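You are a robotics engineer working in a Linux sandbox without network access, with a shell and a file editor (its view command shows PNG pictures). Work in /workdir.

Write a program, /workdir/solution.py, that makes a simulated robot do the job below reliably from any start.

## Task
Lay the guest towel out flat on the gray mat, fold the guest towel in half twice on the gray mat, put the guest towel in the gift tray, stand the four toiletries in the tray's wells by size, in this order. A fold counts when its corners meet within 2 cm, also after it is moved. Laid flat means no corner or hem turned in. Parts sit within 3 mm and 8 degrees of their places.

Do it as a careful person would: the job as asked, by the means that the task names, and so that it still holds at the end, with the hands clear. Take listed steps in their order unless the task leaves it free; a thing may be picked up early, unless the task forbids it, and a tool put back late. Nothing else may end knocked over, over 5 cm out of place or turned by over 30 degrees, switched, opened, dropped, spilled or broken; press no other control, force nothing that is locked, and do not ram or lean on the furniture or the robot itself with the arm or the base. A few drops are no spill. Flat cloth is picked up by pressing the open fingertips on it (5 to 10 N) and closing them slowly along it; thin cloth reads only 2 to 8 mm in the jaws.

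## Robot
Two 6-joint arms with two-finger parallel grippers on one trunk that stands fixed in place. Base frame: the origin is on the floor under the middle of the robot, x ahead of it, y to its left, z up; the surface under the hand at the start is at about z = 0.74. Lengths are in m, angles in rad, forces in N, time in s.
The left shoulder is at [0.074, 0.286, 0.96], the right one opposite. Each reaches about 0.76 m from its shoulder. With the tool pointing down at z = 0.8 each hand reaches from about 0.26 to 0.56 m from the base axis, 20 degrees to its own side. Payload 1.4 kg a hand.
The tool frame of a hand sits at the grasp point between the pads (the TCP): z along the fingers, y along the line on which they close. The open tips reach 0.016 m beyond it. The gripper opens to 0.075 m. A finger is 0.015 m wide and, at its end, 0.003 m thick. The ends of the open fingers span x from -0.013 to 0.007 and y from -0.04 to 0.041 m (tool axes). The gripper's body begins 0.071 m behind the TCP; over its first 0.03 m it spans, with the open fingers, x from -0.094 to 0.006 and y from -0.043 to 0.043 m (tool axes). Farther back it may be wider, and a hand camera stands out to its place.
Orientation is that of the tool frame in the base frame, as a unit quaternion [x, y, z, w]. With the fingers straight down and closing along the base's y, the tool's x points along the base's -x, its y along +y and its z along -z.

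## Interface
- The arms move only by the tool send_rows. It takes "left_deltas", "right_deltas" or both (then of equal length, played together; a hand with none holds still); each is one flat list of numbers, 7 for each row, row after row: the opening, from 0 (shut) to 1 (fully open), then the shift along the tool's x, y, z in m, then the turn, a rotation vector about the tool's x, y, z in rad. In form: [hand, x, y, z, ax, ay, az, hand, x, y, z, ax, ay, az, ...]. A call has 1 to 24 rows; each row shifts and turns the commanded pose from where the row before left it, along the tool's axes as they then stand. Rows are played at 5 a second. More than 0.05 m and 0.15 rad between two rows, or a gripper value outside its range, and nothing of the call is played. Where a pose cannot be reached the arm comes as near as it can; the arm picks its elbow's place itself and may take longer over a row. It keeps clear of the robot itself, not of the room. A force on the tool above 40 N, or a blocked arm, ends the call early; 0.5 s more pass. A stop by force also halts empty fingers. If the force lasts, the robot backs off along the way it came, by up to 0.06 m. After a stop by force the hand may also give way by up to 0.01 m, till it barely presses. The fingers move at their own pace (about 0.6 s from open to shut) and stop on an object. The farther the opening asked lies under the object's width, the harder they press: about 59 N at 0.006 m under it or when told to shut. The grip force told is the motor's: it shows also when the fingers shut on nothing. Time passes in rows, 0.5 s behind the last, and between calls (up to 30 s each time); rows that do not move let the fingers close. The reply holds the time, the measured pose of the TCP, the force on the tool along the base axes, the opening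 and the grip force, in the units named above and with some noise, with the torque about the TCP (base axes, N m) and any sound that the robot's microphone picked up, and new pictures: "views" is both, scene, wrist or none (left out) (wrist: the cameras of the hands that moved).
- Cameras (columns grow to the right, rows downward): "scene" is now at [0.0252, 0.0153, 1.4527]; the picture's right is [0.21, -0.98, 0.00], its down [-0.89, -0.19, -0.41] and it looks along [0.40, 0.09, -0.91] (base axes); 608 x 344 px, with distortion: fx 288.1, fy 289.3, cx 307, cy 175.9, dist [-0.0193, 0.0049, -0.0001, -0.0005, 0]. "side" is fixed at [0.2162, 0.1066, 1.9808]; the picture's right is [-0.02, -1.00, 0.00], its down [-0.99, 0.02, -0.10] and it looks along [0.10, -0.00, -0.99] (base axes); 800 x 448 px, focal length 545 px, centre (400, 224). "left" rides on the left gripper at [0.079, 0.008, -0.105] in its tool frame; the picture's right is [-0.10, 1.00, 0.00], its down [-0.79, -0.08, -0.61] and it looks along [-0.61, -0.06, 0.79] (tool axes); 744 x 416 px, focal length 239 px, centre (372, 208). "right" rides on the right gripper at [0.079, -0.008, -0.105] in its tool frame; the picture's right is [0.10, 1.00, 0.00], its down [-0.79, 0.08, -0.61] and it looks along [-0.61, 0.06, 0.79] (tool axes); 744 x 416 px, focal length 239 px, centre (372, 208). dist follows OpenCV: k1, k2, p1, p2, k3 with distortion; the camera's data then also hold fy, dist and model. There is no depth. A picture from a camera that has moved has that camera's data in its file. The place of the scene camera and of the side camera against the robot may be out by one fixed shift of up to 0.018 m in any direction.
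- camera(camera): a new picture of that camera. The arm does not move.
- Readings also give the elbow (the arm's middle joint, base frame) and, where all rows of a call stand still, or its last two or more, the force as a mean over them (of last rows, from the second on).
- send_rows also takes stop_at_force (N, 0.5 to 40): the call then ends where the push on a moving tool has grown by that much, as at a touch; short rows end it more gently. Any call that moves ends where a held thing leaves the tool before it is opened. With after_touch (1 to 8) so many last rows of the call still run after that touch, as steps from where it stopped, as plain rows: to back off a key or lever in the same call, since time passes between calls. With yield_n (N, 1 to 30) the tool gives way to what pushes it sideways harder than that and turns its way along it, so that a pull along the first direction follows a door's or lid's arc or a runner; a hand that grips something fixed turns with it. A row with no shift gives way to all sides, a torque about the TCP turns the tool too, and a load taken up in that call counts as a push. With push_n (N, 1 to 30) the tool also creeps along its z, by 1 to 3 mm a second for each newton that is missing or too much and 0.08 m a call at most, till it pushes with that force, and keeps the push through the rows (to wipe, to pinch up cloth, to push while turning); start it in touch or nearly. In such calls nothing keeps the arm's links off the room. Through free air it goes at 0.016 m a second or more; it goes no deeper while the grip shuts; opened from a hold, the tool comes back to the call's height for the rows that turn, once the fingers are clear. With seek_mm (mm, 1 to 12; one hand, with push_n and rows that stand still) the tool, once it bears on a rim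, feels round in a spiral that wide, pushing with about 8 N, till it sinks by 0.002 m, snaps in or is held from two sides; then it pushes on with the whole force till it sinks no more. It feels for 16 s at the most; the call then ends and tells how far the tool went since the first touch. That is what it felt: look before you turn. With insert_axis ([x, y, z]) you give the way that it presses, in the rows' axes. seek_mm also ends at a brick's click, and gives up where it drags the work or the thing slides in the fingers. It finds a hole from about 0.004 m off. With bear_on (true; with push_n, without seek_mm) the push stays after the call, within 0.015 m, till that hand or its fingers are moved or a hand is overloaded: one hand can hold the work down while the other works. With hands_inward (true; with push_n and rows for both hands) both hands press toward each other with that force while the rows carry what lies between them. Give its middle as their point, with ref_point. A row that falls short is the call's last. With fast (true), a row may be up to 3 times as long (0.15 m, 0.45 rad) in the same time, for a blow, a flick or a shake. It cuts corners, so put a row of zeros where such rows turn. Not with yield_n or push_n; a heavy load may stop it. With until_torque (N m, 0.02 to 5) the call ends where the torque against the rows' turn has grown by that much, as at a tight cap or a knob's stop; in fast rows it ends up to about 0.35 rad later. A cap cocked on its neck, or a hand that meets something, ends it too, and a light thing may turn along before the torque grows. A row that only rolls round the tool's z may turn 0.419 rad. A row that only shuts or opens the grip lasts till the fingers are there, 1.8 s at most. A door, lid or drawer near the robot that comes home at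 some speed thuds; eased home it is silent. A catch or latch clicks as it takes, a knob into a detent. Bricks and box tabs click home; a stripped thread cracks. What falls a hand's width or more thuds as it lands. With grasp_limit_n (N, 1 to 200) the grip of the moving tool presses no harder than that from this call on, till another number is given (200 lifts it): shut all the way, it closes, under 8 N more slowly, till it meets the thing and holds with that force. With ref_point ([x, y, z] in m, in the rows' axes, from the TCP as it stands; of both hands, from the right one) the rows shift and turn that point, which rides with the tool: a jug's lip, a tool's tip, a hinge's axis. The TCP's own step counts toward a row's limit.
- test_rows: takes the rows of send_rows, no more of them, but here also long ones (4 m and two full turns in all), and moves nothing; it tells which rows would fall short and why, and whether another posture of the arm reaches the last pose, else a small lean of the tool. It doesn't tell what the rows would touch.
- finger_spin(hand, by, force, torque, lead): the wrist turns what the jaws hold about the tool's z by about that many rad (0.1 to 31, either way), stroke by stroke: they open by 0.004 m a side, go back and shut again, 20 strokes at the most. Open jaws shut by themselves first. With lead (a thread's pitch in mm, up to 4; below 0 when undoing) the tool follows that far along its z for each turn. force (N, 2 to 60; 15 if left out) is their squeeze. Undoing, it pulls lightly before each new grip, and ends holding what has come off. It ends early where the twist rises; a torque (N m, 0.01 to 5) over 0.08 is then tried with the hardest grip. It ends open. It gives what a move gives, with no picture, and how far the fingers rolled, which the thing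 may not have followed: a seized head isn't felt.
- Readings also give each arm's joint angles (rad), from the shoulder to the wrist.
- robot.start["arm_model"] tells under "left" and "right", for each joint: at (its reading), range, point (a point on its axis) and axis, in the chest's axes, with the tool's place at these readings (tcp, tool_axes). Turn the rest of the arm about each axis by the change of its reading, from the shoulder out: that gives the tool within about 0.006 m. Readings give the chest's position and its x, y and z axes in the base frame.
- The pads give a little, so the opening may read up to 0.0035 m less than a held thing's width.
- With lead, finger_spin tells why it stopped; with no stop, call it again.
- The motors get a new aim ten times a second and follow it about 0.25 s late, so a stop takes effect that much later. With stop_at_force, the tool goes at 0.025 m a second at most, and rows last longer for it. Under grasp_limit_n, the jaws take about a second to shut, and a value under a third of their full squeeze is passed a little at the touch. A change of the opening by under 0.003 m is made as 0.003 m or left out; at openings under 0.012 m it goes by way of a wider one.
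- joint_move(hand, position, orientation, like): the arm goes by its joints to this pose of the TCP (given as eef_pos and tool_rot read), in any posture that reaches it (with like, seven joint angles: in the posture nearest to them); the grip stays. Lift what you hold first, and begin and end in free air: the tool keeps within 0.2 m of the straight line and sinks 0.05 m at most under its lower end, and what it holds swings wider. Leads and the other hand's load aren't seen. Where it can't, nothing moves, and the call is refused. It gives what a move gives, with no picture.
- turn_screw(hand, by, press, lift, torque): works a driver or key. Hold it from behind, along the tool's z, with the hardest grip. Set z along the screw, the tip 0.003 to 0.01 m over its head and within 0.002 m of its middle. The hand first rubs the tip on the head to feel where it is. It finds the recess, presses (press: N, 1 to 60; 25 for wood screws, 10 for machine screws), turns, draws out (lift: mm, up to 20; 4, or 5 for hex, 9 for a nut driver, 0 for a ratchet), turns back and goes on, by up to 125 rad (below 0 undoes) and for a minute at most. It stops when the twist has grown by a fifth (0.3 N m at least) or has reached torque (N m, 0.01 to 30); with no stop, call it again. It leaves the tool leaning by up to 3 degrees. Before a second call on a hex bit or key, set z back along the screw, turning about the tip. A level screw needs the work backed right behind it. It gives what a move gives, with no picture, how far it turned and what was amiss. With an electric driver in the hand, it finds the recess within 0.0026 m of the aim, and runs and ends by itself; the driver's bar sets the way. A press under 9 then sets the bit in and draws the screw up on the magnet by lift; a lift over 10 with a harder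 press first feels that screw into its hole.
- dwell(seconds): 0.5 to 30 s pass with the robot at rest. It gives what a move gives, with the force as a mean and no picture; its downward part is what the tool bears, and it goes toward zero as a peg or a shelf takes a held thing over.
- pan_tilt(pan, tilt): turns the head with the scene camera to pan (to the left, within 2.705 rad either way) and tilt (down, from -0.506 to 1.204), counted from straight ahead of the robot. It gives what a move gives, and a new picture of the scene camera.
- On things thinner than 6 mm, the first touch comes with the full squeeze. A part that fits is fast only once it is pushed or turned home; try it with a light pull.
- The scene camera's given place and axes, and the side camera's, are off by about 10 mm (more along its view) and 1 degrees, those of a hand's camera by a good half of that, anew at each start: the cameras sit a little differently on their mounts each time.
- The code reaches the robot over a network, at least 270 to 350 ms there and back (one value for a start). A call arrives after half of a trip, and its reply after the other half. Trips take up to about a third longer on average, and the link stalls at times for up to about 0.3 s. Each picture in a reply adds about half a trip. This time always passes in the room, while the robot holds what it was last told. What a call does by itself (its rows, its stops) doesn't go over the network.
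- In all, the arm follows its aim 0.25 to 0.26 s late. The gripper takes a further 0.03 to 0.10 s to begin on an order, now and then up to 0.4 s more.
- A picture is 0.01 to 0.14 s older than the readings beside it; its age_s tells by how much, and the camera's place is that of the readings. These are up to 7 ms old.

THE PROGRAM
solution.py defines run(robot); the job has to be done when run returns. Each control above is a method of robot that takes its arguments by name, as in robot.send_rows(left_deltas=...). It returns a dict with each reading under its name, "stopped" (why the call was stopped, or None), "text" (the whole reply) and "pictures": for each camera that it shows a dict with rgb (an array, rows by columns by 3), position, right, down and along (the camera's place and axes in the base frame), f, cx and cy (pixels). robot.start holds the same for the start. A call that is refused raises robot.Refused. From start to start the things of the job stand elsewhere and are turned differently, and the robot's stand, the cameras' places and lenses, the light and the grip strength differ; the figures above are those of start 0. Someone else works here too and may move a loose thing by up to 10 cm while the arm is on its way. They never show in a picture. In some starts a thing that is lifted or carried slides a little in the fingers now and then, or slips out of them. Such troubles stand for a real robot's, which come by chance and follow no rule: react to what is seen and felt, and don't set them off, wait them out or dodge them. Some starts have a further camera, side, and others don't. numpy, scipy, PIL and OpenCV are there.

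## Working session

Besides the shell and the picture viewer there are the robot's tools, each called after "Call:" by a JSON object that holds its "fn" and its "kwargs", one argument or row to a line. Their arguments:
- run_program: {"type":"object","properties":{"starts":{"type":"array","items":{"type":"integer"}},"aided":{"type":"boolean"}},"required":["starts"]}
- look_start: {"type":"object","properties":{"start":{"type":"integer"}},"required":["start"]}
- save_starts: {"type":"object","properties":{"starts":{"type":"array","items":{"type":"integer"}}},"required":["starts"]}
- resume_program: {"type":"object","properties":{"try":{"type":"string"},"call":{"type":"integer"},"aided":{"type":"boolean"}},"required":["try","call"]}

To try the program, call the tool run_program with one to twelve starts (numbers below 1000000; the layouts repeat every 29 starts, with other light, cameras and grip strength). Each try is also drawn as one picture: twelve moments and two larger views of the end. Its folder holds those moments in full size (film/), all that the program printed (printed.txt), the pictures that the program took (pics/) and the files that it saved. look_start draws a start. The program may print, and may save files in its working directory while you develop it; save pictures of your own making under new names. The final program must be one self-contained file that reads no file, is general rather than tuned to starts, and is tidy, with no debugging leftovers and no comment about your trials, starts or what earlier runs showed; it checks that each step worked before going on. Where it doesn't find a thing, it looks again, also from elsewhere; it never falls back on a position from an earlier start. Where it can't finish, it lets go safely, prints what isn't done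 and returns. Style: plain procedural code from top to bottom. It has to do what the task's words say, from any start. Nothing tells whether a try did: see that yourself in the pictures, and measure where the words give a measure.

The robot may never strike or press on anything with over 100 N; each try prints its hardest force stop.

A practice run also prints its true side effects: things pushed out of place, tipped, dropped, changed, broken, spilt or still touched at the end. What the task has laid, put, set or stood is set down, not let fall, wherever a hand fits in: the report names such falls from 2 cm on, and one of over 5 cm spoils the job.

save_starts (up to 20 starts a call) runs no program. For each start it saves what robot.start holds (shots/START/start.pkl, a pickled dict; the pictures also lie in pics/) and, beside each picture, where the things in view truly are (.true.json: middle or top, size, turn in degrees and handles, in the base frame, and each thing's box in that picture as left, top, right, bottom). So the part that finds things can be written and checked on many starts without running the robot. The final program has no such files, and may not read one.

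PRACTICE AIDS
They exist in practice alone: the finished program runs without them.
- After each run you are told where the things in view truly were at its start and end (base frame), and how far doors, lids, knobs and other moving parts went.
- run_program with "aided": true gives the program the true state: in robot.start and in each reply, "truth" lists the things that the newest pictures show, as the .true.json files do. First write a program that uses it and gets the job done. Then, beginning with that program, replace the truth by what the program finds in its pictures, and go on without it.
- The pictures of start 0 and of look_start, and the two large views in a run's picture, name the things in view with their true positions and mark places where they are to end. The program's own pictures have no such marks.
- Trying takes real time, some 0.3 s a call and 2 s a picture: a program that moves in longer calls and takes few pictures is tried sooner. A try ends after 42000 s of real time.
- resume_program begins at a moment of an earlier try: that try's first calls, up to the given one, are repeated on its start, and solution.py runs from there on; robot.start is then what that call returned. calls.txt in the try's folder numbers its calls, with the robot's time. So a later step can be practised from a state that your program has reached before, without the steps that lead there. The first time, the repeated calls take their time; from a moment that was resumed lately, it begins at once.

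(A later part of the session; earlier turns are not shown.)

```bash
cd /workdir; cat src/i_fold.py src/l_main.py src/x10.py src/dev.py
```

```text
# ---------------------------------------------------------------- folding

def mirrored(grip, edge_at, depth, below):
    """The grip as it sets its edge down at a place, turned over, on so many layers."""
    return {**landing(edge_at, -grip["inward"], -grip["side"], depth, grip["layers"], MAT_TOP + LAYER * below),
            "tilt": grip["tilt"], "jaw": grip["jaw"] + 0.015}


def first_fold(rim):
    """Lift the near hem, which draws the far one within reach, and lay it on that."""
    near_left, near_right, far_right, far_left = corners_of(rim)
    along = unit(near_left - near_right)
    ahead, grips = -left_of(along), {}

    def track_of(grip):
        return [hover(grip, *stop) for stop in ((0.0, 0.03, 0.3), (-0.02, 0.15, 0.2), (0.0, 0.11, 0.0), (0.04, 0.075, -0.3))]
    for hand, corner in (("right", near_right), ("left", near_left)):
        grips[hand] = clamp(corner - SIDE[hand] * along * INSET, ahead, -1, play=0.15)
        steady_tilt(hand, grips[hand], track_of)
    if not all(take(h, grip, rim) for h, grip in grips.items()):
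        return False
    tracks = {h: track_of(grip) for h, grip in grips.items()}
    corners = {h: grip["spot"] + ahead * 0.135 + SIDE[h] * along * INSET for h, grip in grips.items()}
    backs, ends = dict.fromkeys(HANDS, 0.04), {}
    for k in range(4):
        if not carry({h: track + track[-1:] for h, track in tracks.items()}, 0.025, "wrist"):
            return False
        tw("hover")
        before = dict(backs)
        for hand, grip in grips.items():
            view, outward = seen(hand), SIDE[hand] * along
            corner = corner_near(view, corners[hand], ahead, outward) if backs[hand] > 0.015 else None
            width = width_near(view, fingertip(hand)[:2] + ahead * 0.01, ahead, -outward)
            log("far", hand, corners[hand], corner, width, backs[hand], (corners[hand] - fingertip(hand)[:2]) @ ahead)
            if corner is not None and length(corner - corners[hand]) < (0.015 if k else 0.05):
                corners[hand] = corner
            if k and width and width > 0.138:
                backs[hand] = max(backs[hand] - np.clip(1.6 * (width - 0.133), 0.01, 0.022), 0.005)
            ends[hand] = mirrored(grip, corners[hand] - outward * (INSET - 0.003) + along * V["glide"][hand], 0.032, 1)
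            fit_turn(hand, ends[hand])
        if k and backs == before:
            break
        tracks = {h: [hover(end, backs[h], 0.042, 0.3)] for h, end in ends.items()}
    if not carry({h: [hover(end, 0.7 * backs[h], 0.02, 0.2), hover(end, 0.0, 0.016, 0.0)] for h, end in ends.items()}, 0.012):
        return False
    set_down(ends, 0.035)
    return True


def second_fold(rim):
    """Lay the strip's right end on its left one."""
    near_left, near_right, far_right, far_left = corners_of(rim)
    along = unit(far_left - far_right)
    outward = -left_of(along)
    grip = clamp(far_right + unit(near_right - far_right) * V["from2"], along, 1, V["depth2"], 2, play=0.15)
    span = length(far_left - far_right) - grip["depth"]

    def track_of(grip):
        return [hover(grip, *stop) for stop in ((0.012, 0.035, 0.5), (0.06, 0.045, 0.4), (0.45 * span, 0.06, 0.0), (span - 0.095, 0.055, -0.35))]
    log("fold2", steady_tilt("left", grip, track_of))
    if not take("left", grip, rim) or not carry({"left": track_of(grip) + track_of(grip)[-1:]}, 0.025, "wrist"):
        return False
    tw("hover2")
    corner = corner_near(seen("left"), far_left, along, outward)
    log("end", far_left, corner)
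    if corner is None or length(corner - far_left) > 0.025:
        corner = far_left
    end = mirrored(grip, corner - outward * (V["from2"] - 0.003), grip["depth"] + 0.021, 2)
    fit_turn("left", end)
    if not carry({"left": [hover(end, -0.006, 0.045, 0.3)] * 2}, 0.015, DEV_VIEWS):
        return False
    tw("hover2")
    set_down({"left": end}, 0.05)
    return True


# ---------------------------------------------------------------- the job

def look_around():
    """Learn how the robot stands, and where mat, tray, board and toiletries are; returns whether all of them showed."""
    if not any(survey() and state["tray"] is not None for _ in range(3)):
        return False
    note_tray(state["tray"])
    for view in other_views():
        board = find_board(view, state["tray"])
        if board is not None:
            state["solids"]["board"] = board, BOARD_HALF, 0.0, BOARD_TOP
            break
    take_stock(set())
    return True

DEV_VIEWS,DEV_SCENE,DEV_BOTH='wrist',None,'both'
def pat(goals,floor):
    wishes={h:aimed_angles(h)*[1,0,1] for h in goals}
    move({h:[air_step(h,at(xy,floor+0.05),wishes[h],0.004,2),air_step(h,at(xy,floor+0.012),wishes[h],0.004,3)] for h,xy in goals.items()})
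    for h in goals: press(h,6.5); log('pat',h,fingertip(h),goals[h])
    move({h:[air_step(h,aimed_tip(h)+UP*0.06,wishes[h],0.04,3),step()] for h in goals},views='wrist'); tw('patted')
def frame(rim):
    nl,nr,fr,fl=corners_of(rim); along=unit(fl+nl-fr-nr); return np.array([nl,nr,fr,fl]),along,-left_of(along)
def push(rim,how):
    corners,along,out=frame(rim); c=state['T'][:,:2]
    d=unit(along+out) if how=='v' else along; s=c@d; side=left_of(d)
    lat=(c@side).mean()+(0 if how=='v' else 0.025); jaw=0.024 if how=='v' else 0.03
    lead=-0.005 if how=='v' else 0.007
    a,b=d*(s.max()+lead+0.014)+side*lat,d*(max(s.min(),s.max()-0.03)+lead-0.008)+side*lat
    wish=(heading(d),0,0)
    travel({'left':(at(a,MAT_TOP+0.04),wish)},jaw)
    leg=air_step('left',at(a,MAT_TOP+0.008),wish,jaw,3); move({'left':[leg]}); settle({'left':leg[:2]}); press('left',6.5)
    p=state['aim']['left'][0]; log('push down',fingertip('left')-at(a,MAT_TOP))
    move({'left':[step(p+at(b-a,-0.001)),step(rows=2)]},0.005,'wrist'); log('pushed',fingertip('left')-at(b,MAT_TOP)); tw('pushed')
    move({'left':[step(p+at(b-a+d*0.012,0.004),rows=2),step(p+at(b-a+d*0.012,0.06),rows=2)]})
    return True
def scoop(rim):
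    corners,along,out=frame(rim); c=state['T'][:,:2]; s=c@along
    edge_at=along*s.max()+out*((c@out).mean()-0.025)
    grip=clamp(edge_at,-along,-1,0.065,4,play=0.15); fit_turn('left',grip)
    tip,angles=clamp_pose(grip,grip['jaw'],*grip['turn']); travel({'left':(tip+UP*0.06,angles)},JAW)
    over=clamp_step(grip,grip['jaw'],UP*0.015,3); move({'left':[over]}); settle({'left':over[:2]}); press('left',6.5)
    sunk=aimed_tip('left')-tip; last=0.065-min(np.ptp(s),0.025)-0.004
    move({'left':[clamp_step(grip,j,sunk) for j in np.linspace(grip['jaw'],last,7)]+[step(rows=2)]},views='wrist'); tw('pushed')
    move({'left':[clamp_step(grip,JAW,sunk,3),clamp_step(grip,JAW,sunk+UP*0.06,3)]})
    return True
def beam(rim,d):
    corners,along,out=frame(rim)
    grip=nip((corners[0]+corners[3])/2-along*d+out*0.005,out,-1,JAW,4)
    if not take('left',grip,rim): return False
    tw('nipped')
    if not carry({'left':[hover(grip,0,z,0) for z in (0.05,0.12,0.12)]},0.02,'both'): return False
    tw('lifted4'); log('hull',true_thing('guest towel')['corners'])
    if not carry({'left':[hover(grip,0,0.04,0)]},0.015): return False
    set_down({'left':grip}); return True
def hang_carry(rim,how):
    corners,along,out=frame(rim); inward=-along
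    grip=nip(corners[3]-out*0.045+inward*0.045,inward,-1,JAW,4)
    if how=='crease': inward=along; grip=clamp((corners[1]+corners[2])/2,inward,1,0.055,4,play=0.15)
    hang=LONG/2-0.06; end=dict(grip) if how=='nip' else landing(grip['spot']-inward*grip['depth'],inward,1,grip['depth'],4,MAT_TOP,0.1)
    steady_tilt('left',end,lambda g:laying(g,hang,0.01))
    if not take('left',grip,rim): return False
    tw('nipped'); lean=0.3 if how=='nip' else 0.6
    if not carry({'left':[hover(grip,*s) for s in ((0.005,0.04,lean),(0.04,0.1,0.7*lean),(0.09,0.16,0.2),(0.11,0.2,0.0))]},0.03,'wrist'): return False
    tw('lifted4'); track=laying(end,hang,0.01)
    if not carry({'left':track[:1]*4},0.03) or not carry({'left':track},0.022): return False
    set_down({'left':end}); return True
OPS={'v':lambda r:push(r,'v'),'flat':lambda r:push(r,'flat'),'scoop':scoop,'b5':lambda r:beam(r,0.05),'b7':lambda r:beam(r,0.07),'b9':lambda r:beam(r,0.09),
     'nip':lambda r:hang_carry(r,'nip'),'crease':lambda r:hang_carry(r,'crease')}
def run(robot):
    global V
    n=startno(); robot=Spy(robot); begin(robot); v=n//29%12; state['late']=200
    g=[(0,0),(0.012,0.012),(0.022,0.008)][v%3]
    V=dict(glide=dict(right=g[0],left=g[1]),from2=(0.04,0.06)[v//3%2],depth2=(0.035,0.026)[v//6],
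           ops=[('v','b5','flat','b9','nip'),('flat','b9','v','crease','b5'),('scoop','b7','v','nip','flat'),('b5','v','b7','scoop','crease')][v%4]); log(V)
    if 'fake' in os.getcwd(): survey(); truth_solids()
    else: log('survey',look_around(),state.get('mat'),state.get('tray'),true_thing('gift tray'),state['solids'].get('board'),true_thing('black prep board'))
    state['place']=work_place(); log('place',state['place'])
    rim=lay_flat()
    if rim is None: return
    log('FLAT'); state['fine']=True
    if not first_fold(rim): return log('MISS')
    c=state['T']; y=np.argsort(c[:,1]); tops={'right':c[y[:2]][c[y[:2],2].argmax()],'left':c[y[2:]][c[y[2:],2].argmax()]}
    pat({h:tops[h][:2]+[-0.01,-0.012*SIDE[h]] for h in HANDS},MAT_TOP+0.007)
    park(HANDS); rim,shown=towel_outline(0.749); c=tw('fold1'); log('uneven',unevenness(rim,shown,np.array([SHORT/2,LONG])),corners_of(rim))
    if state['reply']['time_s']>290: return
    if not second_fold(rim): return log('MISS')
    c=state['T']; pat({'left':c[c[:,2].argmax(),:2]-0.012},MAT_TOP+0.014)
    park(HANDS); rim,shown=towel_outline(0.757); c=tw('fold2'); log('uneven',unevenness(rim,shown,np.array([SHORT/2,LONG/2])),corners_of(rim))
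    for how in V['ops']:
        if state['reply']['time_s']>345 or np.ptp(c[:,:2],axis=0).max()>0.07 and 'fake' not in os.getcwd(): return
        log('op',how)
        if not OPS[how](rim): log('MISS'); let_go()
        park(HANDS); rim,shown=towel_outline(0.757); c=tw('after '+how)

# ---- DEV
import os, pickle, time as _time
np.set_printoptions(precision=4,suppress=True,linewidth=200)
def startno(): return int(os.getcwd().split('start')[-1].split('_')[0])
def log(*a):
    with open('log.txt','a') as f: print(f"[{state['reply']['time_s']:.0f}]" if state else '',*a,file=f)
class Spy:
    def __init__(s,robot):
        os.makedirs('pics',exist_ok=True); s.r=robot; s.start=robot.start; s.Refused=robot.Refused; s.seen=set(os.listdir('pics')); s.n=0; s.t0=_time.time(); s.truth=robot.start.get('truth'); s.known={}; s.note(s.truth)
        s.rec('start',{},robot.start,sorted(f for f in s.seen if f.endswith('png')))
    def note(s,t):
        for th in (t if isinstance(t,list) else t['things']) if t else []:
            if 'centre' in th: s.known[th['name']]=th
    def rec(s,name,kw,r,files):
        d={k:v for k,v in r.items() if k!='pictures'}
        d['pictures']={c:{k:v for k,v in p.items() if k!='rgb'} for c,p in (r.get('pictures') or {}).items()}
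        with open('trace.pkl','ab') as f: pickle.dump(dict(n=s.n,call=name,kw=kw,reply=d,files=files,real=_time.time()-s.t0,aim=dict(state.get('aim',{})),mount=dict(state.get('mount',{})),st={k:state.get(k) for k in ('error','head','cast','mat','mount','tray','solids','things')}),f)
    def __getattr__(s,name):
        fn=getattr(s.r,name)
        def call(**kw):
            r=fn(**kw); s.n+=1
            now=set(os.listdir('pics')); files=sorted(f for f in now-s.seen if f.endswith('png')); s.seen=now
            s.rec(name,kw,r,files)
            if r.get('truth'): s.truth=r['truth']; s.note(s.truth)
            hs=[h for h in HANDS if h+'_deltas' in kw]
            with open('log.txt','a') as f:
                print(f"  #{s.n} t={r.get('time_s')} real={_time.time()-s.t0:.0f} {name}",{k:(len(v)//7 if 'deltas' in k else v) for k,v in kw.items()},
                  *[f"{h[0]} {r[h+'_eef_pos']} F{r[h+'_ft_force']} w{r[h+'_grip_width']} g{r[h+'_finger_force']}" for h in hs if h+'_eef_pos' in r],(r.get('stopped') or '')[:90],['NOTE '+l[:170] for l in r['text'].split('\n') if 'out of reach' in l or 'leant' in l or 'sound' in l or 'thud' in l] or '',files,file=f)
            return r
        return call
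def true_thing(name): return state['robot'].known.get(name)
def tw(tag=''):
    T=true_thing('guest towel')
    if T is None: log(tag,'no towel'); return state.get('T')
    c=np.array(T['own_corners']); state['T']=c
    log(tag,'TOWEL',c.tolist(),'open',T['lies_open'],'top',T['top_z'],'edges',np.round(np.linalg.norm(c-np.roll(c,-1,0),axis=1),3),'diag',np.round(np.linalg.norm(c[:2]-c[2:],axis=1),3))
    return c
def truth_solids():
    t,b=true_thing('gift tray'),true_thing('black prep board')
    if t: state['tray']=np.array([*t['centre'][:2],np.radians(t['yaw'])]); state['solids'].update(tray_solids(state['tray']))
    state['solids']['board']=(np.array([*b['centre'][:2],np.radians(b['yaw']+90)]) if b else state['mat']+[-0.01,-0.28,0],BOARD_HALF,0,BOARD_TOP)
    for k in ['hand cream pot','bath salts tube','rose oil vial','balm stick']:
        t=true_thing(k)
        if t: state['solids'][k]=(np.array([*t['centre'][:2],0]),np.zeros(2),max(t['size'][:2])/2,t['foot_top_z'][1])
def next_job():
    import json,fcntl
    with open('/workdir/tmp/queue.json','r+') as f:
        fcntl.flock(f,fcntl.LOCK_EX); q=json.load(f); job=q.pop(0); f.seek(0); f.truncate(); json.dump(q,f)
    return job
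def restore(run):
    t=state['reply']['time_s']; tr=[]
    with open(f'/workdir/runs/{run}/trace.pkl','rb') as f:
        while True:
            try: tr.append(pickle.load(f))
            except EOFError: break
    k=min(range(len(tr)-1),key=lambda k:abs((tr[k]['reply'].get('time_s') or -9)-t))
    state.update({a:b for a,b in tr[k+1]['st'].items() if b is not None}); state['aim']=tr[k+1]['aim']
    state['sent']={h:reading_for(h,*state['aim'][h]) for h in HANDS}
    state['jaw']={h:(0.0 if grip_width(h)<0.015 else min(grip_width(h),JAW)) for h in HANDS}
    for e in tr[:k+1]: state['robot'].note(e['reply'].get('truth'))
    log('restored',run,tr[k]['n'],t,tr[k]['reply']['time_s'])
def play(legs,**k):
    return move({h:[l[h] for l in legs] for h in legs[0]},**k)
NAMES={'pot':'hand cream pot','tube':'bath salts tube','vial':'rose oil vial','balm':'balm stick'}
def off_truth(name,foot,axes):
    t=true_thing(NAMES[name])
    return 'no truth' if t is None else f"off {np.round((foot+axes[:,2]*TOILETRIES[name][4]/2-t['centre'])*1000,1)} tilt {np.degrees(np.arccos(min(axes[2,2],1))):.0f}/{t['tilt']}"
def truth_in_well(name):
    t,y=true_thing(NAMES[name]),true_thing('gift tray')
    if t is None or y is None: return 'no truth'
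    return f"TRUE {np.round((t['centre'][:2]-from_frame([WELL_LINE,WELLS[name][0]],np.array([*y['centre'][:2],np.radians(y['yaw'])])))*1000,1)} z {t['foot_top_z'][0]} tilt {t['tilt']}"
def true_pair(a,b):
    if state.get('T') is None: return '??'
    return ''.join('ABCD'[d.argmin()] if d.min()<0.02 else '-' for d in [length(state['T'][:,:2]-p) for p in (a,b)])
def dev_late(): return state['reply']['time_s']>state.get('late',1e9)
```

```bash
cd /workdir; python tools/ev.py 024 1; python tools/ev.py 024 lifted,fold2,after | head -120; cat tools/ev.py
```

```text
350 {'glide': {'right': 0, 'left': 0}, 'from2': 0.04, 'depth2': 0.035, 'ops': ('v', 'b5',
   r W/F 14.5/8.9 14.0/6.8 14.0/6.1 12.4/4.5 drag(+0.7 +0.2) open(-0.1 +0.3 1.5) lift(-0.1 +0.3 1.4) patt(+0.1 +0.1 1.0)
   l W/F 14.4/8.8 15.1/7.0 14.1/4.6 13.5/3.2 drag(+1.1 +0.3) open(-1.7 -0.6 2.2) lift(-0.8 -0.2 1.4) patt(-0.6 -0.1 1.1)
381 {'glide': {'right': 0.012, 'left': 0.012}, 'from2': 0.04, 'depth2': 0.035, 'ops': ('fl
   r W/F 14.7/8.7 14.2/7.3 13.3/5.7 12.9/5.5 drag(+0.8 +0.7) open(-0.6 +0.6 1.0) lift(-0.4 +0.9 1.1) patt(-0.3 +0.7 0.9)
   l W/F 13.4/9.0 14.8/6.6 13.8/4.7 13.5/3.8 drag(+1.0 +0.3) open(-4.9 -0.3 0.6) lift(-2.2 +0.7 1.4) patt(-2.1 +0.6 1.2)
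412 {'glide': {'right': 0.022, 'left': 0.008}, 'from2': 0.04, 'depth2': 0.035, 'ops': ('sc
   r W/F 14.3/9.1 14.0/7.6 14.1/6.5 12.6/5.1 drag(+1.1 +1.2) open(-0.6 +1.0 1.6) lift(-0.5 +1.1 1.4) patt(-0.4 +0.9 1.0)
   l W/F 14.1/8.7 15.1/6.7 14.4/4.7 13.6/3.3 drag(+1.0 +0.8) open(-1.8 +0.1 1.5) lift(-1.5 +0.2 1.2) patt(-1.4 +0.2 1.0)
474 {'glide': {'right': 0.012, 'left': 0.012}, 'from2': 0.06, 'depth2': 0.035, 'ops': ('v'
   r W/F 14.4/8.5 13.2/7.1 12.8/7.2 12.7/7.0 drag(+3.1 +1.1) open(-0.7 +0.6 0.6) lift(-0.7 +0.8 0.6) patt(-0.6 +0.6 0.6)
   l W/F 14.9/8.9 15.3/7.0 14.3/5.1 13.3/3.6 drag(+1.1 +0.3) open(-1.1 +0.1 1.6) lift(-0.8 +0.4 0.7) patt(-0.7 +0.5 0.7)
507 {'glide': {'right': 0.022, 'left': 0.008}, 'from2': 0.06, 'depth2': 0.035, 'ops': ('fl
   r W/F 14.5/9.1 14.3/7.2 13.6/5.3 13.3/5.3 drag(+0.9 +0.6) open(-2.4 +0.7 1.9) lift(-0.4 +0.9 0.8) patt(-0.3 +0.8 0.6)
   l W/F 13.5/9.2 15.0/7.1 14.1/4.7 13.6/3.4 drag(+1.1 +0.5) open(-1.0 +0.6 0.9) lift(-0.9 +0.6 0.9) patt(-0.9 +0.5 0.9)
570 {'glide': {'right': 0.012, 'left': 0.012}, 'from2': 0.04, 'depth2': 0.026, 'ops': ('b5
   r W/F 15.6/9.2 14.2/7.3 12.9/5.4 12.7/5.2 drag(+1.4 +1.5) open(-0.6 +0.7 0.6) lift(-0.7 +0.7 0.6) patt(-0.6 +0.6 0.6)
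   l W/F 14.9/8.6 15.2/6.5 14.4/4.6 13.7/3.4 drag(+1.1 -1.5) open(-2.2 +0.9 1.7) lift(-1.7 +0.5 1.5) patt(-1.5 +0.6 1.0)
602 {'glide': {'right': 0.022, 'left': 0.008}, 'from2': 0.04, 'depth2': 0.026, 'ops': ('v'
   r W/F 14.6/8.8 14.2/7.1 13.5/5.4 14.0/5.5 drag(+1.9 +1.3) open(-1.6 +1.3 1.0) lift(-1.6 +1.2 0.8) patt(-1.8 +1.1 0.6)
   l W/F 14.4/8.9 14.9/6.6 14.7/4.5 14.4/3.1 drag(+0.9 +0.7) open(-2.7 -0.5 1.6) lift(-2.7 -0.3 1.5) patt(-2.6 -0.2 1.1)
633 {'glide': {'right': 0, 'left': 0}, 'from2': 0.06, 'depth2': 0.026, 'ops': ('flat', 'b9
   r W/F 14.4/9.1 14.1/6.9 13.5/5.6 14.4/5.4 drag(+0.4 +0.2) open(-0.1 +0.5 0.6) lift(+0.0 +0.6 0.6) patt(+0.1 +0.4 0.6)
   l W/F 14.9/9.0 15.0/7.0 14.1/4.8 13.7/3.5 drag(+0.7 +0.2) open(-2.4 -2.1 1.9) lift(-1.0 -0.2 1.0) patt(-0.9 -0.2 1.0)
665 {'glide': {'right': 0.012, 'left': 0.012}, 'from2': 0.06, 'depth2': 0.026, 'ops': ('sc
   r W/F 15.3/9.4 14.0/7.5 13.9/6.3 12.9/5.1 drag(+1.2 +1.1) open(-0.5 +0.5 0.7) lift(-0.5 +0.5 0.6) patt(-0.3 +0.4 0.6)
   l W/F 14.3/8.8 15.2/6.6 14.6/4.7 13.8/3.4 drag(+1.6 -0.4) open(-2.4 +0.5 1.8) lift(-2.0 +0.5 1.4) patt(-1.8 +0.5 1.2)
695 {'glide': {'right': 0.022, 'left': 0.008}, 'from2': 0.06, 'depth2': 0.026, 'ops': ('b5
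   r W/F 11.9/9.2 13.9/6.6 17.4/6.2 9.0/4.5 drag(+0.8 +0.7) open(-1.2 +1.1 1.3) lift(-0.9 +1.2 1.3) patt(-0.7 +1.0 1.1)
   l W/F 15.2/9.1 15.2/7.2 14.4/5.2 13.5/3.8 drag(+1.4 +0.1) open(-0.2 -0.1 1.2) lift(+0.1 -0.4 0.5) patt(+0.3 -0.3 0.6)
350 {'glide': {'right': 0, 'left': 0}, 'from2': 0.04, 'depth2': 0.035, 'ops': ('v', 'b5',
   lifted       (+0.1 +0.4 0.3) (+0.1 -0.1 1.0) (+1.0 -0.2 1.7) (-1.2 -0.1 2.1) span 2.2 at 45.2 58.5 top 4.1 #116
   fold2        (+0.1 +0.3 0.3) (+0.0 -0.1 0.9) (+0.9 -0.3 1.5) (-1.2 +0.0 2.0) span 2.1 at 45.4 58.5 top 4.0 #121
   after v      (+0.0 +0.3 0.2) (-0.1 -0.2 0.8) (+0.9 -0.3 1.1) (-0.9 +0.2 2.1) span 1.9 at 45.3 58.4 top 4.0 #130
   lifted       (-0.1 +1.1 0.2) (-0.1 -0.3 0.9) (+1.0 -0.8 1.1) (-0.7 +0.2 2.2) span 2.2 at 45.9 58.4 top 4.7 #144
   after b5     (-0.1 +1.1 0.2) (-0.1 -0.3 0.9) (+1.0 -0.8 1.1) (-0.7 +0.2 2.2) span 2.2 at 45.9 58.4 top 4.8 #146
381 {'glide': {'right': 0.012, 'left': 0.012}, 'from2': 0.04, 'depth2': 0.035, 'ops': ('fl
   lifted       (+0.8 +0.0 0.2) (+1.2 -1.9 1.0) (-0.1 +1.2 0.4) (-1.8 +0.5 2.1) span 3.8 at 45.5 58.6 top 3.7 #118
   fold2        (+0.7 -0.0 0.2) (+1.2 -1.8 1.1) (-0.2 +1.2 0.4) (-1.6 +0.7 1.8) span 3.8 at 45.6 58.1 top 3.6 #123
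   after flat   (+0.6 -0.3 0.2) (+1.3 -1.6 0.8) (-0.2 +1.2 0.4) (-1.6 +0.8 1.7) span 3.8 at 46.2 53.9 top 3.5 #132
   lifted       (-1.2 +0.0 0.2) (+1.2 -1.8 0.5) (+0.6 +0.8 0.2) (-0.7 +0.9 1.2) span 3.3 at 44.1 53.3 top 4.8 #147
   after b9     (-1.2 +0.0 0.2) (+1.2 -1.8 0.5) (+0.6 +0.8 0.2) (-0.7 +0.9 1.2) span 3.3 at 44.1 53.3 top 4.8 #149
412 {'glide': {'right': 0.022, 'left': 0.008}, 'from2': 0.04, 'depth2': 0.035, 'ops': ('sc
474 {'glide': {'right': 0.012, 'left': 0.012}, 'from2': 0.06, 'depth2': 0.035, 'ops': ('v'
507 {'glide': {'right': 0.022, 'left': 0.008}, 'from2': 0.06, 'depth2': 0.035, 'ops': ('fl
   lifted       (+0.5 +1.0 0.2) (+1.1 +0.2 1.1) (+0.9 -0.4 1.5) (-2.5 -0.8 4.6) span 3.8 at 42.3 58.0 top 4.6 #118
   fold2        (+0.4 +0.5 0.2) (+1.1 -0.3 1.0) (+0.6 -0.5 1.5) (-2.1 +0.5 2.7) span 3.3 at 42.8 58.2 top 4.4 #123
   after flat   (+0.3 +0.3 0.2) (+0.8 -0.5 0.9) (+0.5 -0.6 1.5) (-1.6 +0.7 2.2) span 2.7 at 42.6 53.2 top 4.3 #132
   lifted       (+0.7 -0.3 0.2) (+0.9 -0.4 0.9) (+0.3 -0.2 1.3) (-1.9 +1.0 2.1) span 3.1 at 43.0 53.2 top 4.2 #146
   after b9     (+0.7 -0.3 0.2) (+0.9 -0.4 0.9) (+0.3 -0.2 1.3) (-1.9 +1.0 2.1) span 3.1 at 43.0 53.2 top 4.2 #148
570 {'glide': {'right': 0.012, 'left': 0.012}, 'from2': 0.04, 'depth2': 0.026, 'ops': ('b5
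   lifted       (+0.6 +0.1 0.2) (+0.8 -1.3 0.8) (+0.4 +0.1 1.4) (-1.9 +1.2 2.7) span 3.8 at 47.8 56.9 top 3.8 #118
   fold2        (+0.6 +0.0 0.2) (+0.8 -1.3 0.8) (+0.4 +0.0 1.4) (-1.8 +1.2 2.5) span 3.6 at 48.1 55.9 top 3.8 #123
   lifted       (-1.1 -0.6 0.2) (+0.9 -1.0 1.1) (+1.1 +0.2 1.1) (-0.8 +1.4 1.0) span 2.9 at 46.2 55.4 top 5.1 #138
   after b5     (-1.1 -0.6 0.2) (+0.9 -1.0 1.1) (+1.1 +0.2 1.1) (-0.8 +1.4 1.0) span 2.9 at 46.2 55.4 top 5.1 #140
   after v      (-0.6 -1.0 0.2) (+0.6 -0.9 0.9) (+0.9 +0.1 0.7) (-0.9 +1.7 1.0) span 3.0 at 43.7 53.5 top 5.1 #149
602 {'glide': {'right': 0.022, 'left': 0.008}, 'from2': 0.04, 'depth2': 0.026, 'ops': ('v'
   lifted       (+0.9 +0.6 0.3) (+0.9 -2.0 0.8) (+0.3 -0.3 1.0) (-2.1 +1.6 1.1) span 4.7 at 45.1 49.2 top 4.2 #117
   fold2        (+0.7 +0.4 0.3) (+1.0 -2.1 0.8) (+0.3 -0.5 1.2) (-2.1 +2.0 0.5) span 5.1 at 45.5 48.8 top 3.9 #122
   after v      (+0.5 +0.2 0.5) (+1.1 -2.0 0.9) (+0.5 -0.4 1.0) (-2.0 +2.3 0.7) span 5.4 at 45.1 48.6 top 3.7 #131
   lifted       (+0.5 -4.1 0.2) (+0.0 -0.7 0.2) (+0.9 +0.7 0.3) (-1.5 +4.0 0.5) span 8.3 at 42.4 49.1 top 4.8 #146
   after b5     (+0.5 -4.1 0.2) (+0.0 -0.7 0.2) (+0.9 +0.7 0.3) (-1.5 +4.0 0.5) span 8.3 at 42.4 49.1 top 4.8 #148
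633 {'glide': {'right': 0, 'left': 0}, 'from2': 0.06, 'depth2': 0.026, 'ops': ('flat', 'b9
   lifted       (+1.2 +0.0 0.2) (+1.0 -1.0 1.0) (-0.2 +0.3 1.5) (-2.0 +0.6 1.9) span 3.4 at 48.6 63.8 top 4.4 #116
   fold2        (+1.2 -0.2 0.2) (+1.2 -1.2 1.1) (-0.4 +0.4 1.2) (-2.0 +1.0 1.6) span 4.0 at 48.8 62.6 top 4.1 #121
   after flat   (+1.2 -0.4 0.2) (+1.2 -1.3 1.2) (-0.3 +0.5 1.2) (-2.1 +1.1 1.5) span 4.1 at 47.5 59.0 top 4.0 #129
   lifted       (+0.6 -0.3 1.1) (+1.4 -1.5 2.5) (-0.1 +0.6 1.8) (-1.9 +1.3 0.9) span 4.3 at 47.5 58.3 top 4.3 #144
   after b9     (+0.6 -0.3 1.1) (+1.4 -1.5 2.5) (-0.1 +0.6 1.8) (-1.9 +1.3 0.9) span 4.3 at 47.5 58.3 top 4.3 #146
665 {'glide': {'right': 0.012, 'left': 0.012}, 'from2': 0.06, 'depth2': 0.026, 'ops': ('sc
   lifted       (+0.3 +0.2 0.2) (+1.0 -1.3 0.9) (+0.5 +0.1 1.2) (-1.7 +0.9 1.5) span 3.5 at 49.0 58.7 top 4.1 #117
   fold2        (+0.2 +0.1 0.2) (+1.0 -1.2 0.8) (+0.4 +0.1 1.1) (-1.8 +1.1 1.1) span 3.6 at 48.8 58.2 top 4.0 #122
   after scoop  (+0.1 -0.3 0.2) (+1.0 -1.4 0.7) (+0.7 +0.2 1.0) (-1.9 +1.4 1.1) span 4.0 at 49.5 58.4 top 3.8 #131
   lifted       (+0.6 -0.2 0.2) (+0.9 -1.5 0.7) (+0.7 +0.2 0.9) (-2.3 +1.5 1.5) span 4.3 at 50.1 58.4 top 4.0 #145
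   after b7     (+0.6 -0.2 0.2) (+0.9 -1.5 0.7) (+0.7 +0.2 0.9) (-2.3 +1.5 1.5) span 4.3 at 50.1 58.4 top 4.0 #147
695 {'glide': {'right': 0.022, 'left': 0.008}, 'from2': 0.06, 'depth2': 0.026, 'ops': ('b5
   lifted       (+1.3 -0.5 0.2) (+1.1 -0.3 0.8) (+0.1 +0.3 1.2) (-2.4 +0.7 2.1) span 3.9 at 51.0 66.6 top 4.3 #115
   fold2        (+1.3 -0.5 0.2) (+1.1 -0.4 0.8) (-0.0 +0.2 1.1) (-2.2 +0.7 1.9) span 3.7 at 51.6 66.3 top 4.3 #120
   lifted       (-0.1 -0.7 0.2) (+1.5 -0.7 0.6) (+0.4 +0.3 1.1) (-1.9 +1.0 1.9) span 3.8 at 51.4 65.9 top 4.0 #152
   after b5     (-0.1 -0.7 0.2) (+1.5 -0.7 0.6) (+0.4 +0.3 1.1) (-1.9 +1.0 1.9) span 3.8 at 51.4 65.9 top 4.0 #154
# per-start event table: fold 1 (top - bottom per side), then the 4-corner stack after each step
import sys,re,glob,os,numpy as np
np.set_printoptions(precision=1,suppress=True,linewidth=200)
def events(d):
    out=[]; n=0
    for l in open(d+'/log.txt'):
        if l.startswith('  #'): n=int(l.split()[0][1:]); continue
        m=re.match(r'\[(\d+)\] ([\w ]+?) TOWEL (\[\[.*\]\]) open ([\d.]+) top ([\d.]+)',l)
        if m: out.append((m.group(2),np.array(eval(m.group(3)))*100,n,int(m.group(1)),float(m.group(5))))
        elif ' FLAT' in l or ' MISS' in l or '] op ' in l or '] far ' in l: out.append((l.split(' ',1)[1].strip(),None,n,0,0))
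    return out
def runs(k): return sorted(glob.glob(f'/workdir/runs/{k}_start*'),key=lambda s:int(s.split('start')[-1]))
def span(c,k=2): return np.linalg.norm((c[:,None]-c)[...,:k],axis=-1).max()
if __name__=='__main__':
  for d in runs(sys.argv[1]):
    E=events(d); tags=[e[0] for e in E]
    if 'fold1' not in tags: continue
    c=E[tags.index('fold1')][1]; y=np.argsort(c[:,1]); R=y[:2][np.argsort(c[y[:2],2])]; L=y[2:][np.argsort(c[y[2:],2])]
    print(d.split('start')[-1],open(d+'/log.txt').readline()[4:90].strip())
    if sys.argv[2]=='1':
        F=E[tags.index('FLAT'):tags.index('fold1')+1]; hov=[e[1] for e in F if e[0]=='hover'][-1]
        for h,(lo,u) in (('right',R),('left',L)):
            ws=[e[0].split()[-3:] for e in F if e[0].startswith('far '+h)]
            print('  ',h[0],'W/F',' '.join('%s/%.1f'%(w[0] if w[0]=='None' else '%.1f'%(float(w[0])*100),float(w[2])*100) for w in ws),'drag(%+.1f %+.1f)'%tuple([e[1] for e in F if e[0]=='pinned'][0][lo,:2]-hov[lo,:2]),' '.join('%s(%+.1f %+.1f %.1f)'%(e[0][:4],*(e[1][u]-e[1][lo])) for e in F if e[0] in('opened','lifted','patted')))
    else:
        order=[L[0],L[1],R[1],R[0]]; op=''
        for t,c,n,ts,top in E[tags.index('fold1')+1:]:
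            if c is None: op=t; continue
            if t.split()[0] not in sys.argv[2].split(','): continue
            r=c[order]-[*c[:,:2].mean(0),74.13]
            print('   %-12s'%t,' '.join('(%+.1f %+.1f %.1f)'%(q[1],q[0],q[2]) for q in r),'span %.1f at %.1f %.1f top %.1f #%d'%(span(c),*c[:,:2].mean(0),top*100-74.13,n))
```

```bash
cd /workdir; ls runs/024_start350 runs/024_start350/film; cat shots/0/*true.json 2>/dev/null | head -c 1500; ls shots/0 shots/0/pics
```

```text
runs/024_start350:
calls.txt
film
film.png
log.txt
pics
printed.txt
solution.py
trace.pkl

runs/024_start350/film:
00_0s.png
01_14s.png
02_26s.png
03_57s.png
04_84s.png
05_109s.png
06_134s.png
07_175s.png
08_212s.png
09_274s.png
10_316s.png
11_358s.png
shots/0:
pics
start.pkl

shots/0/pics:
000_left.json
000_left.png
000_left.true.json
000_right.json
000_right.png
000_right.true.json
000_scene.json
000_scene.png
000_scene.true.json
000_side.json
000_side.png
000_side.true.json
```

```bash
cd /workdir; grep -E '^  #(11[0-9]|12[0-9]|13[0-9]|14[0-9]) ' runs/024_start350/log.txt | cut -c1-60,150-330 | grep png; python - <<'E'
import json
t=json.load(open('shots/0/pics/000_scene.true.json'))
for th in (t if isinstance(t,list) else t['things']):
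    if 'towel' in th['name'] or 'tray' in th['name']: print(th)
E
```

```text
  #131 t=318.7 real=2265 send_rows {'left_deltas': 10, 'fast_left.png']
  #136 t=331.2 real=2406 send_rows {'push_n': 8.0, 'left_del167_left.png']
  #137 t=333.6 real=2449 send_rows {'left_deltas': 7, 'views'168_scene.png']
  #143 t=352.0 real=2673 send_rows {'push_n': 6.5, 'left_del_left.png']
{'name': 'guest towel', 'centre': [0.393, 0.382, 0.761], 'corners': [[0.294, 0.279, 0.743], [0.34, 0.248, 0.747], [0.505, 0.407, 0.75], [0.326, 0.487, 0.763]], 'top_z': 0.799, 'own_corners': [[0.353, 0.488, 0.743], [0.325, 0.331, 0.743], [0.294, 0.279, 0.743], [0.407, 0.476, 0.787]], 'lies_open': 0.31, 'box': [182, 106, 256, 178]}
{'name': 'gift tray', 'top': [0.401, -0.074, 0.755], 'size': [0.17, 0.23], 'yaw': -90.0}
{'name': 'gift tray', 'centre': [0.401, -0.11, 0.762], 'size': [0.254, 0.24, 0.024], 'yaw': -90.0, 'tilt': 0, 'foot_top_z': [0.75, 0.774], 'box': [336, 123, 442, 220]}
```

```bash
cd /workdir; grep -E '^  #(1[0-4][0-9]) ' runs/024_start350/log.txt | grep png | sed -E 's/ real=[0-9]+//; s/\{.*\}//' | awk '{print $1,$2,$3,$(NF-1),$NF}'; cat tools/montage.py
```

```text
#101 t=None camera camera ['128_scene.png']
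#102 t=250.5 send_rows g0.1 ['129_left.png']
#108 t=264.3 send_rows g49.9 ['136_left.png']
#109 t=268.4 send_rows g43.9 ['137_left.png']
#110 t=270.3 send_rows g43.5 ['138_left.png']
#114 t=278.4 send_rows g41.0 ['143_left.png']
#115 t=281.4 send_rows g1.0 ['144_left.png']
#116 t=284.8 send_rows g0.0 ['145_left.png']
#119 t=291.2 send_rows g0.2 ['149_left.png']
#121 t=None camera camera ['151_scene.png']
#127 t=310.3 send_rows g0.8 ['157_left.png']
#130 t=None camera camera ['161_scene.png']
#131 t=318.7 send_rows g0.1 ['162_left.png']
#136 t=331.2 send_rows g54.1 ['167_left.png']
#137 t=333.6 send_rows ['168_left.png', '168_scene.png']
#141 t=341.1 send_rows g48.3 ['172_left.png']
#143 t=352.0 send_rows g0.0 ['174_left.png']
#144 t=354.4 send_rows g0.2 ['176_left.png']
#146 t=None camera camera ['178_scene.png']
import sys, numpy as np
from PIL import Image, ImageDraw
def montage(files, out, cols=3, scale=1.0, crop=None, labels=None):
    ims=[]
    for i,f in enumerate(files):
        im=Image.open(f).convert('RGB') if isinstance(f,str) else Image.fromarray(f)
        if crop: im=im.crop(crop)
        if scale!=1: im=im.resize((int(im.width*scale),int(im.height*scale)),Image.LANCZOS)
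        d=ImageDraw.Draw(im)
        lab=labels[i] if labels else (f if isinstance(f,str) else str(i))
        d.text((3,3),str(lab)[-40:],fill=(255,255,0))
        ims.append(im)
    w=max(i.width for i in ims); h=max(i.height for i in ims)
    rows=(len(ims)+cols-1)//cols
    M=Image.new('RGB',(w*cols,h*rows))
    for k,im in enumerate(ims): M.paste(im,((k%cols)*w,(k//cols)*h))
    M.save(out)
if __name__=='__main__':
    montage(sys.argv[4:],sys.argv[1],int(sys.argv[2]),float(sys.argv[3]))
```

```bash
cd /workdir; P=runs/024_start350/pics; python tools/montage.py tmp/m.png 2 1.0 $P/138_left.png $P/143_left.png $P/144_left.png $P/145_left.png $P/162_left.png $P/168_left.png $P/172_left.png $P/176_left.png
```

```text
(no output)
```

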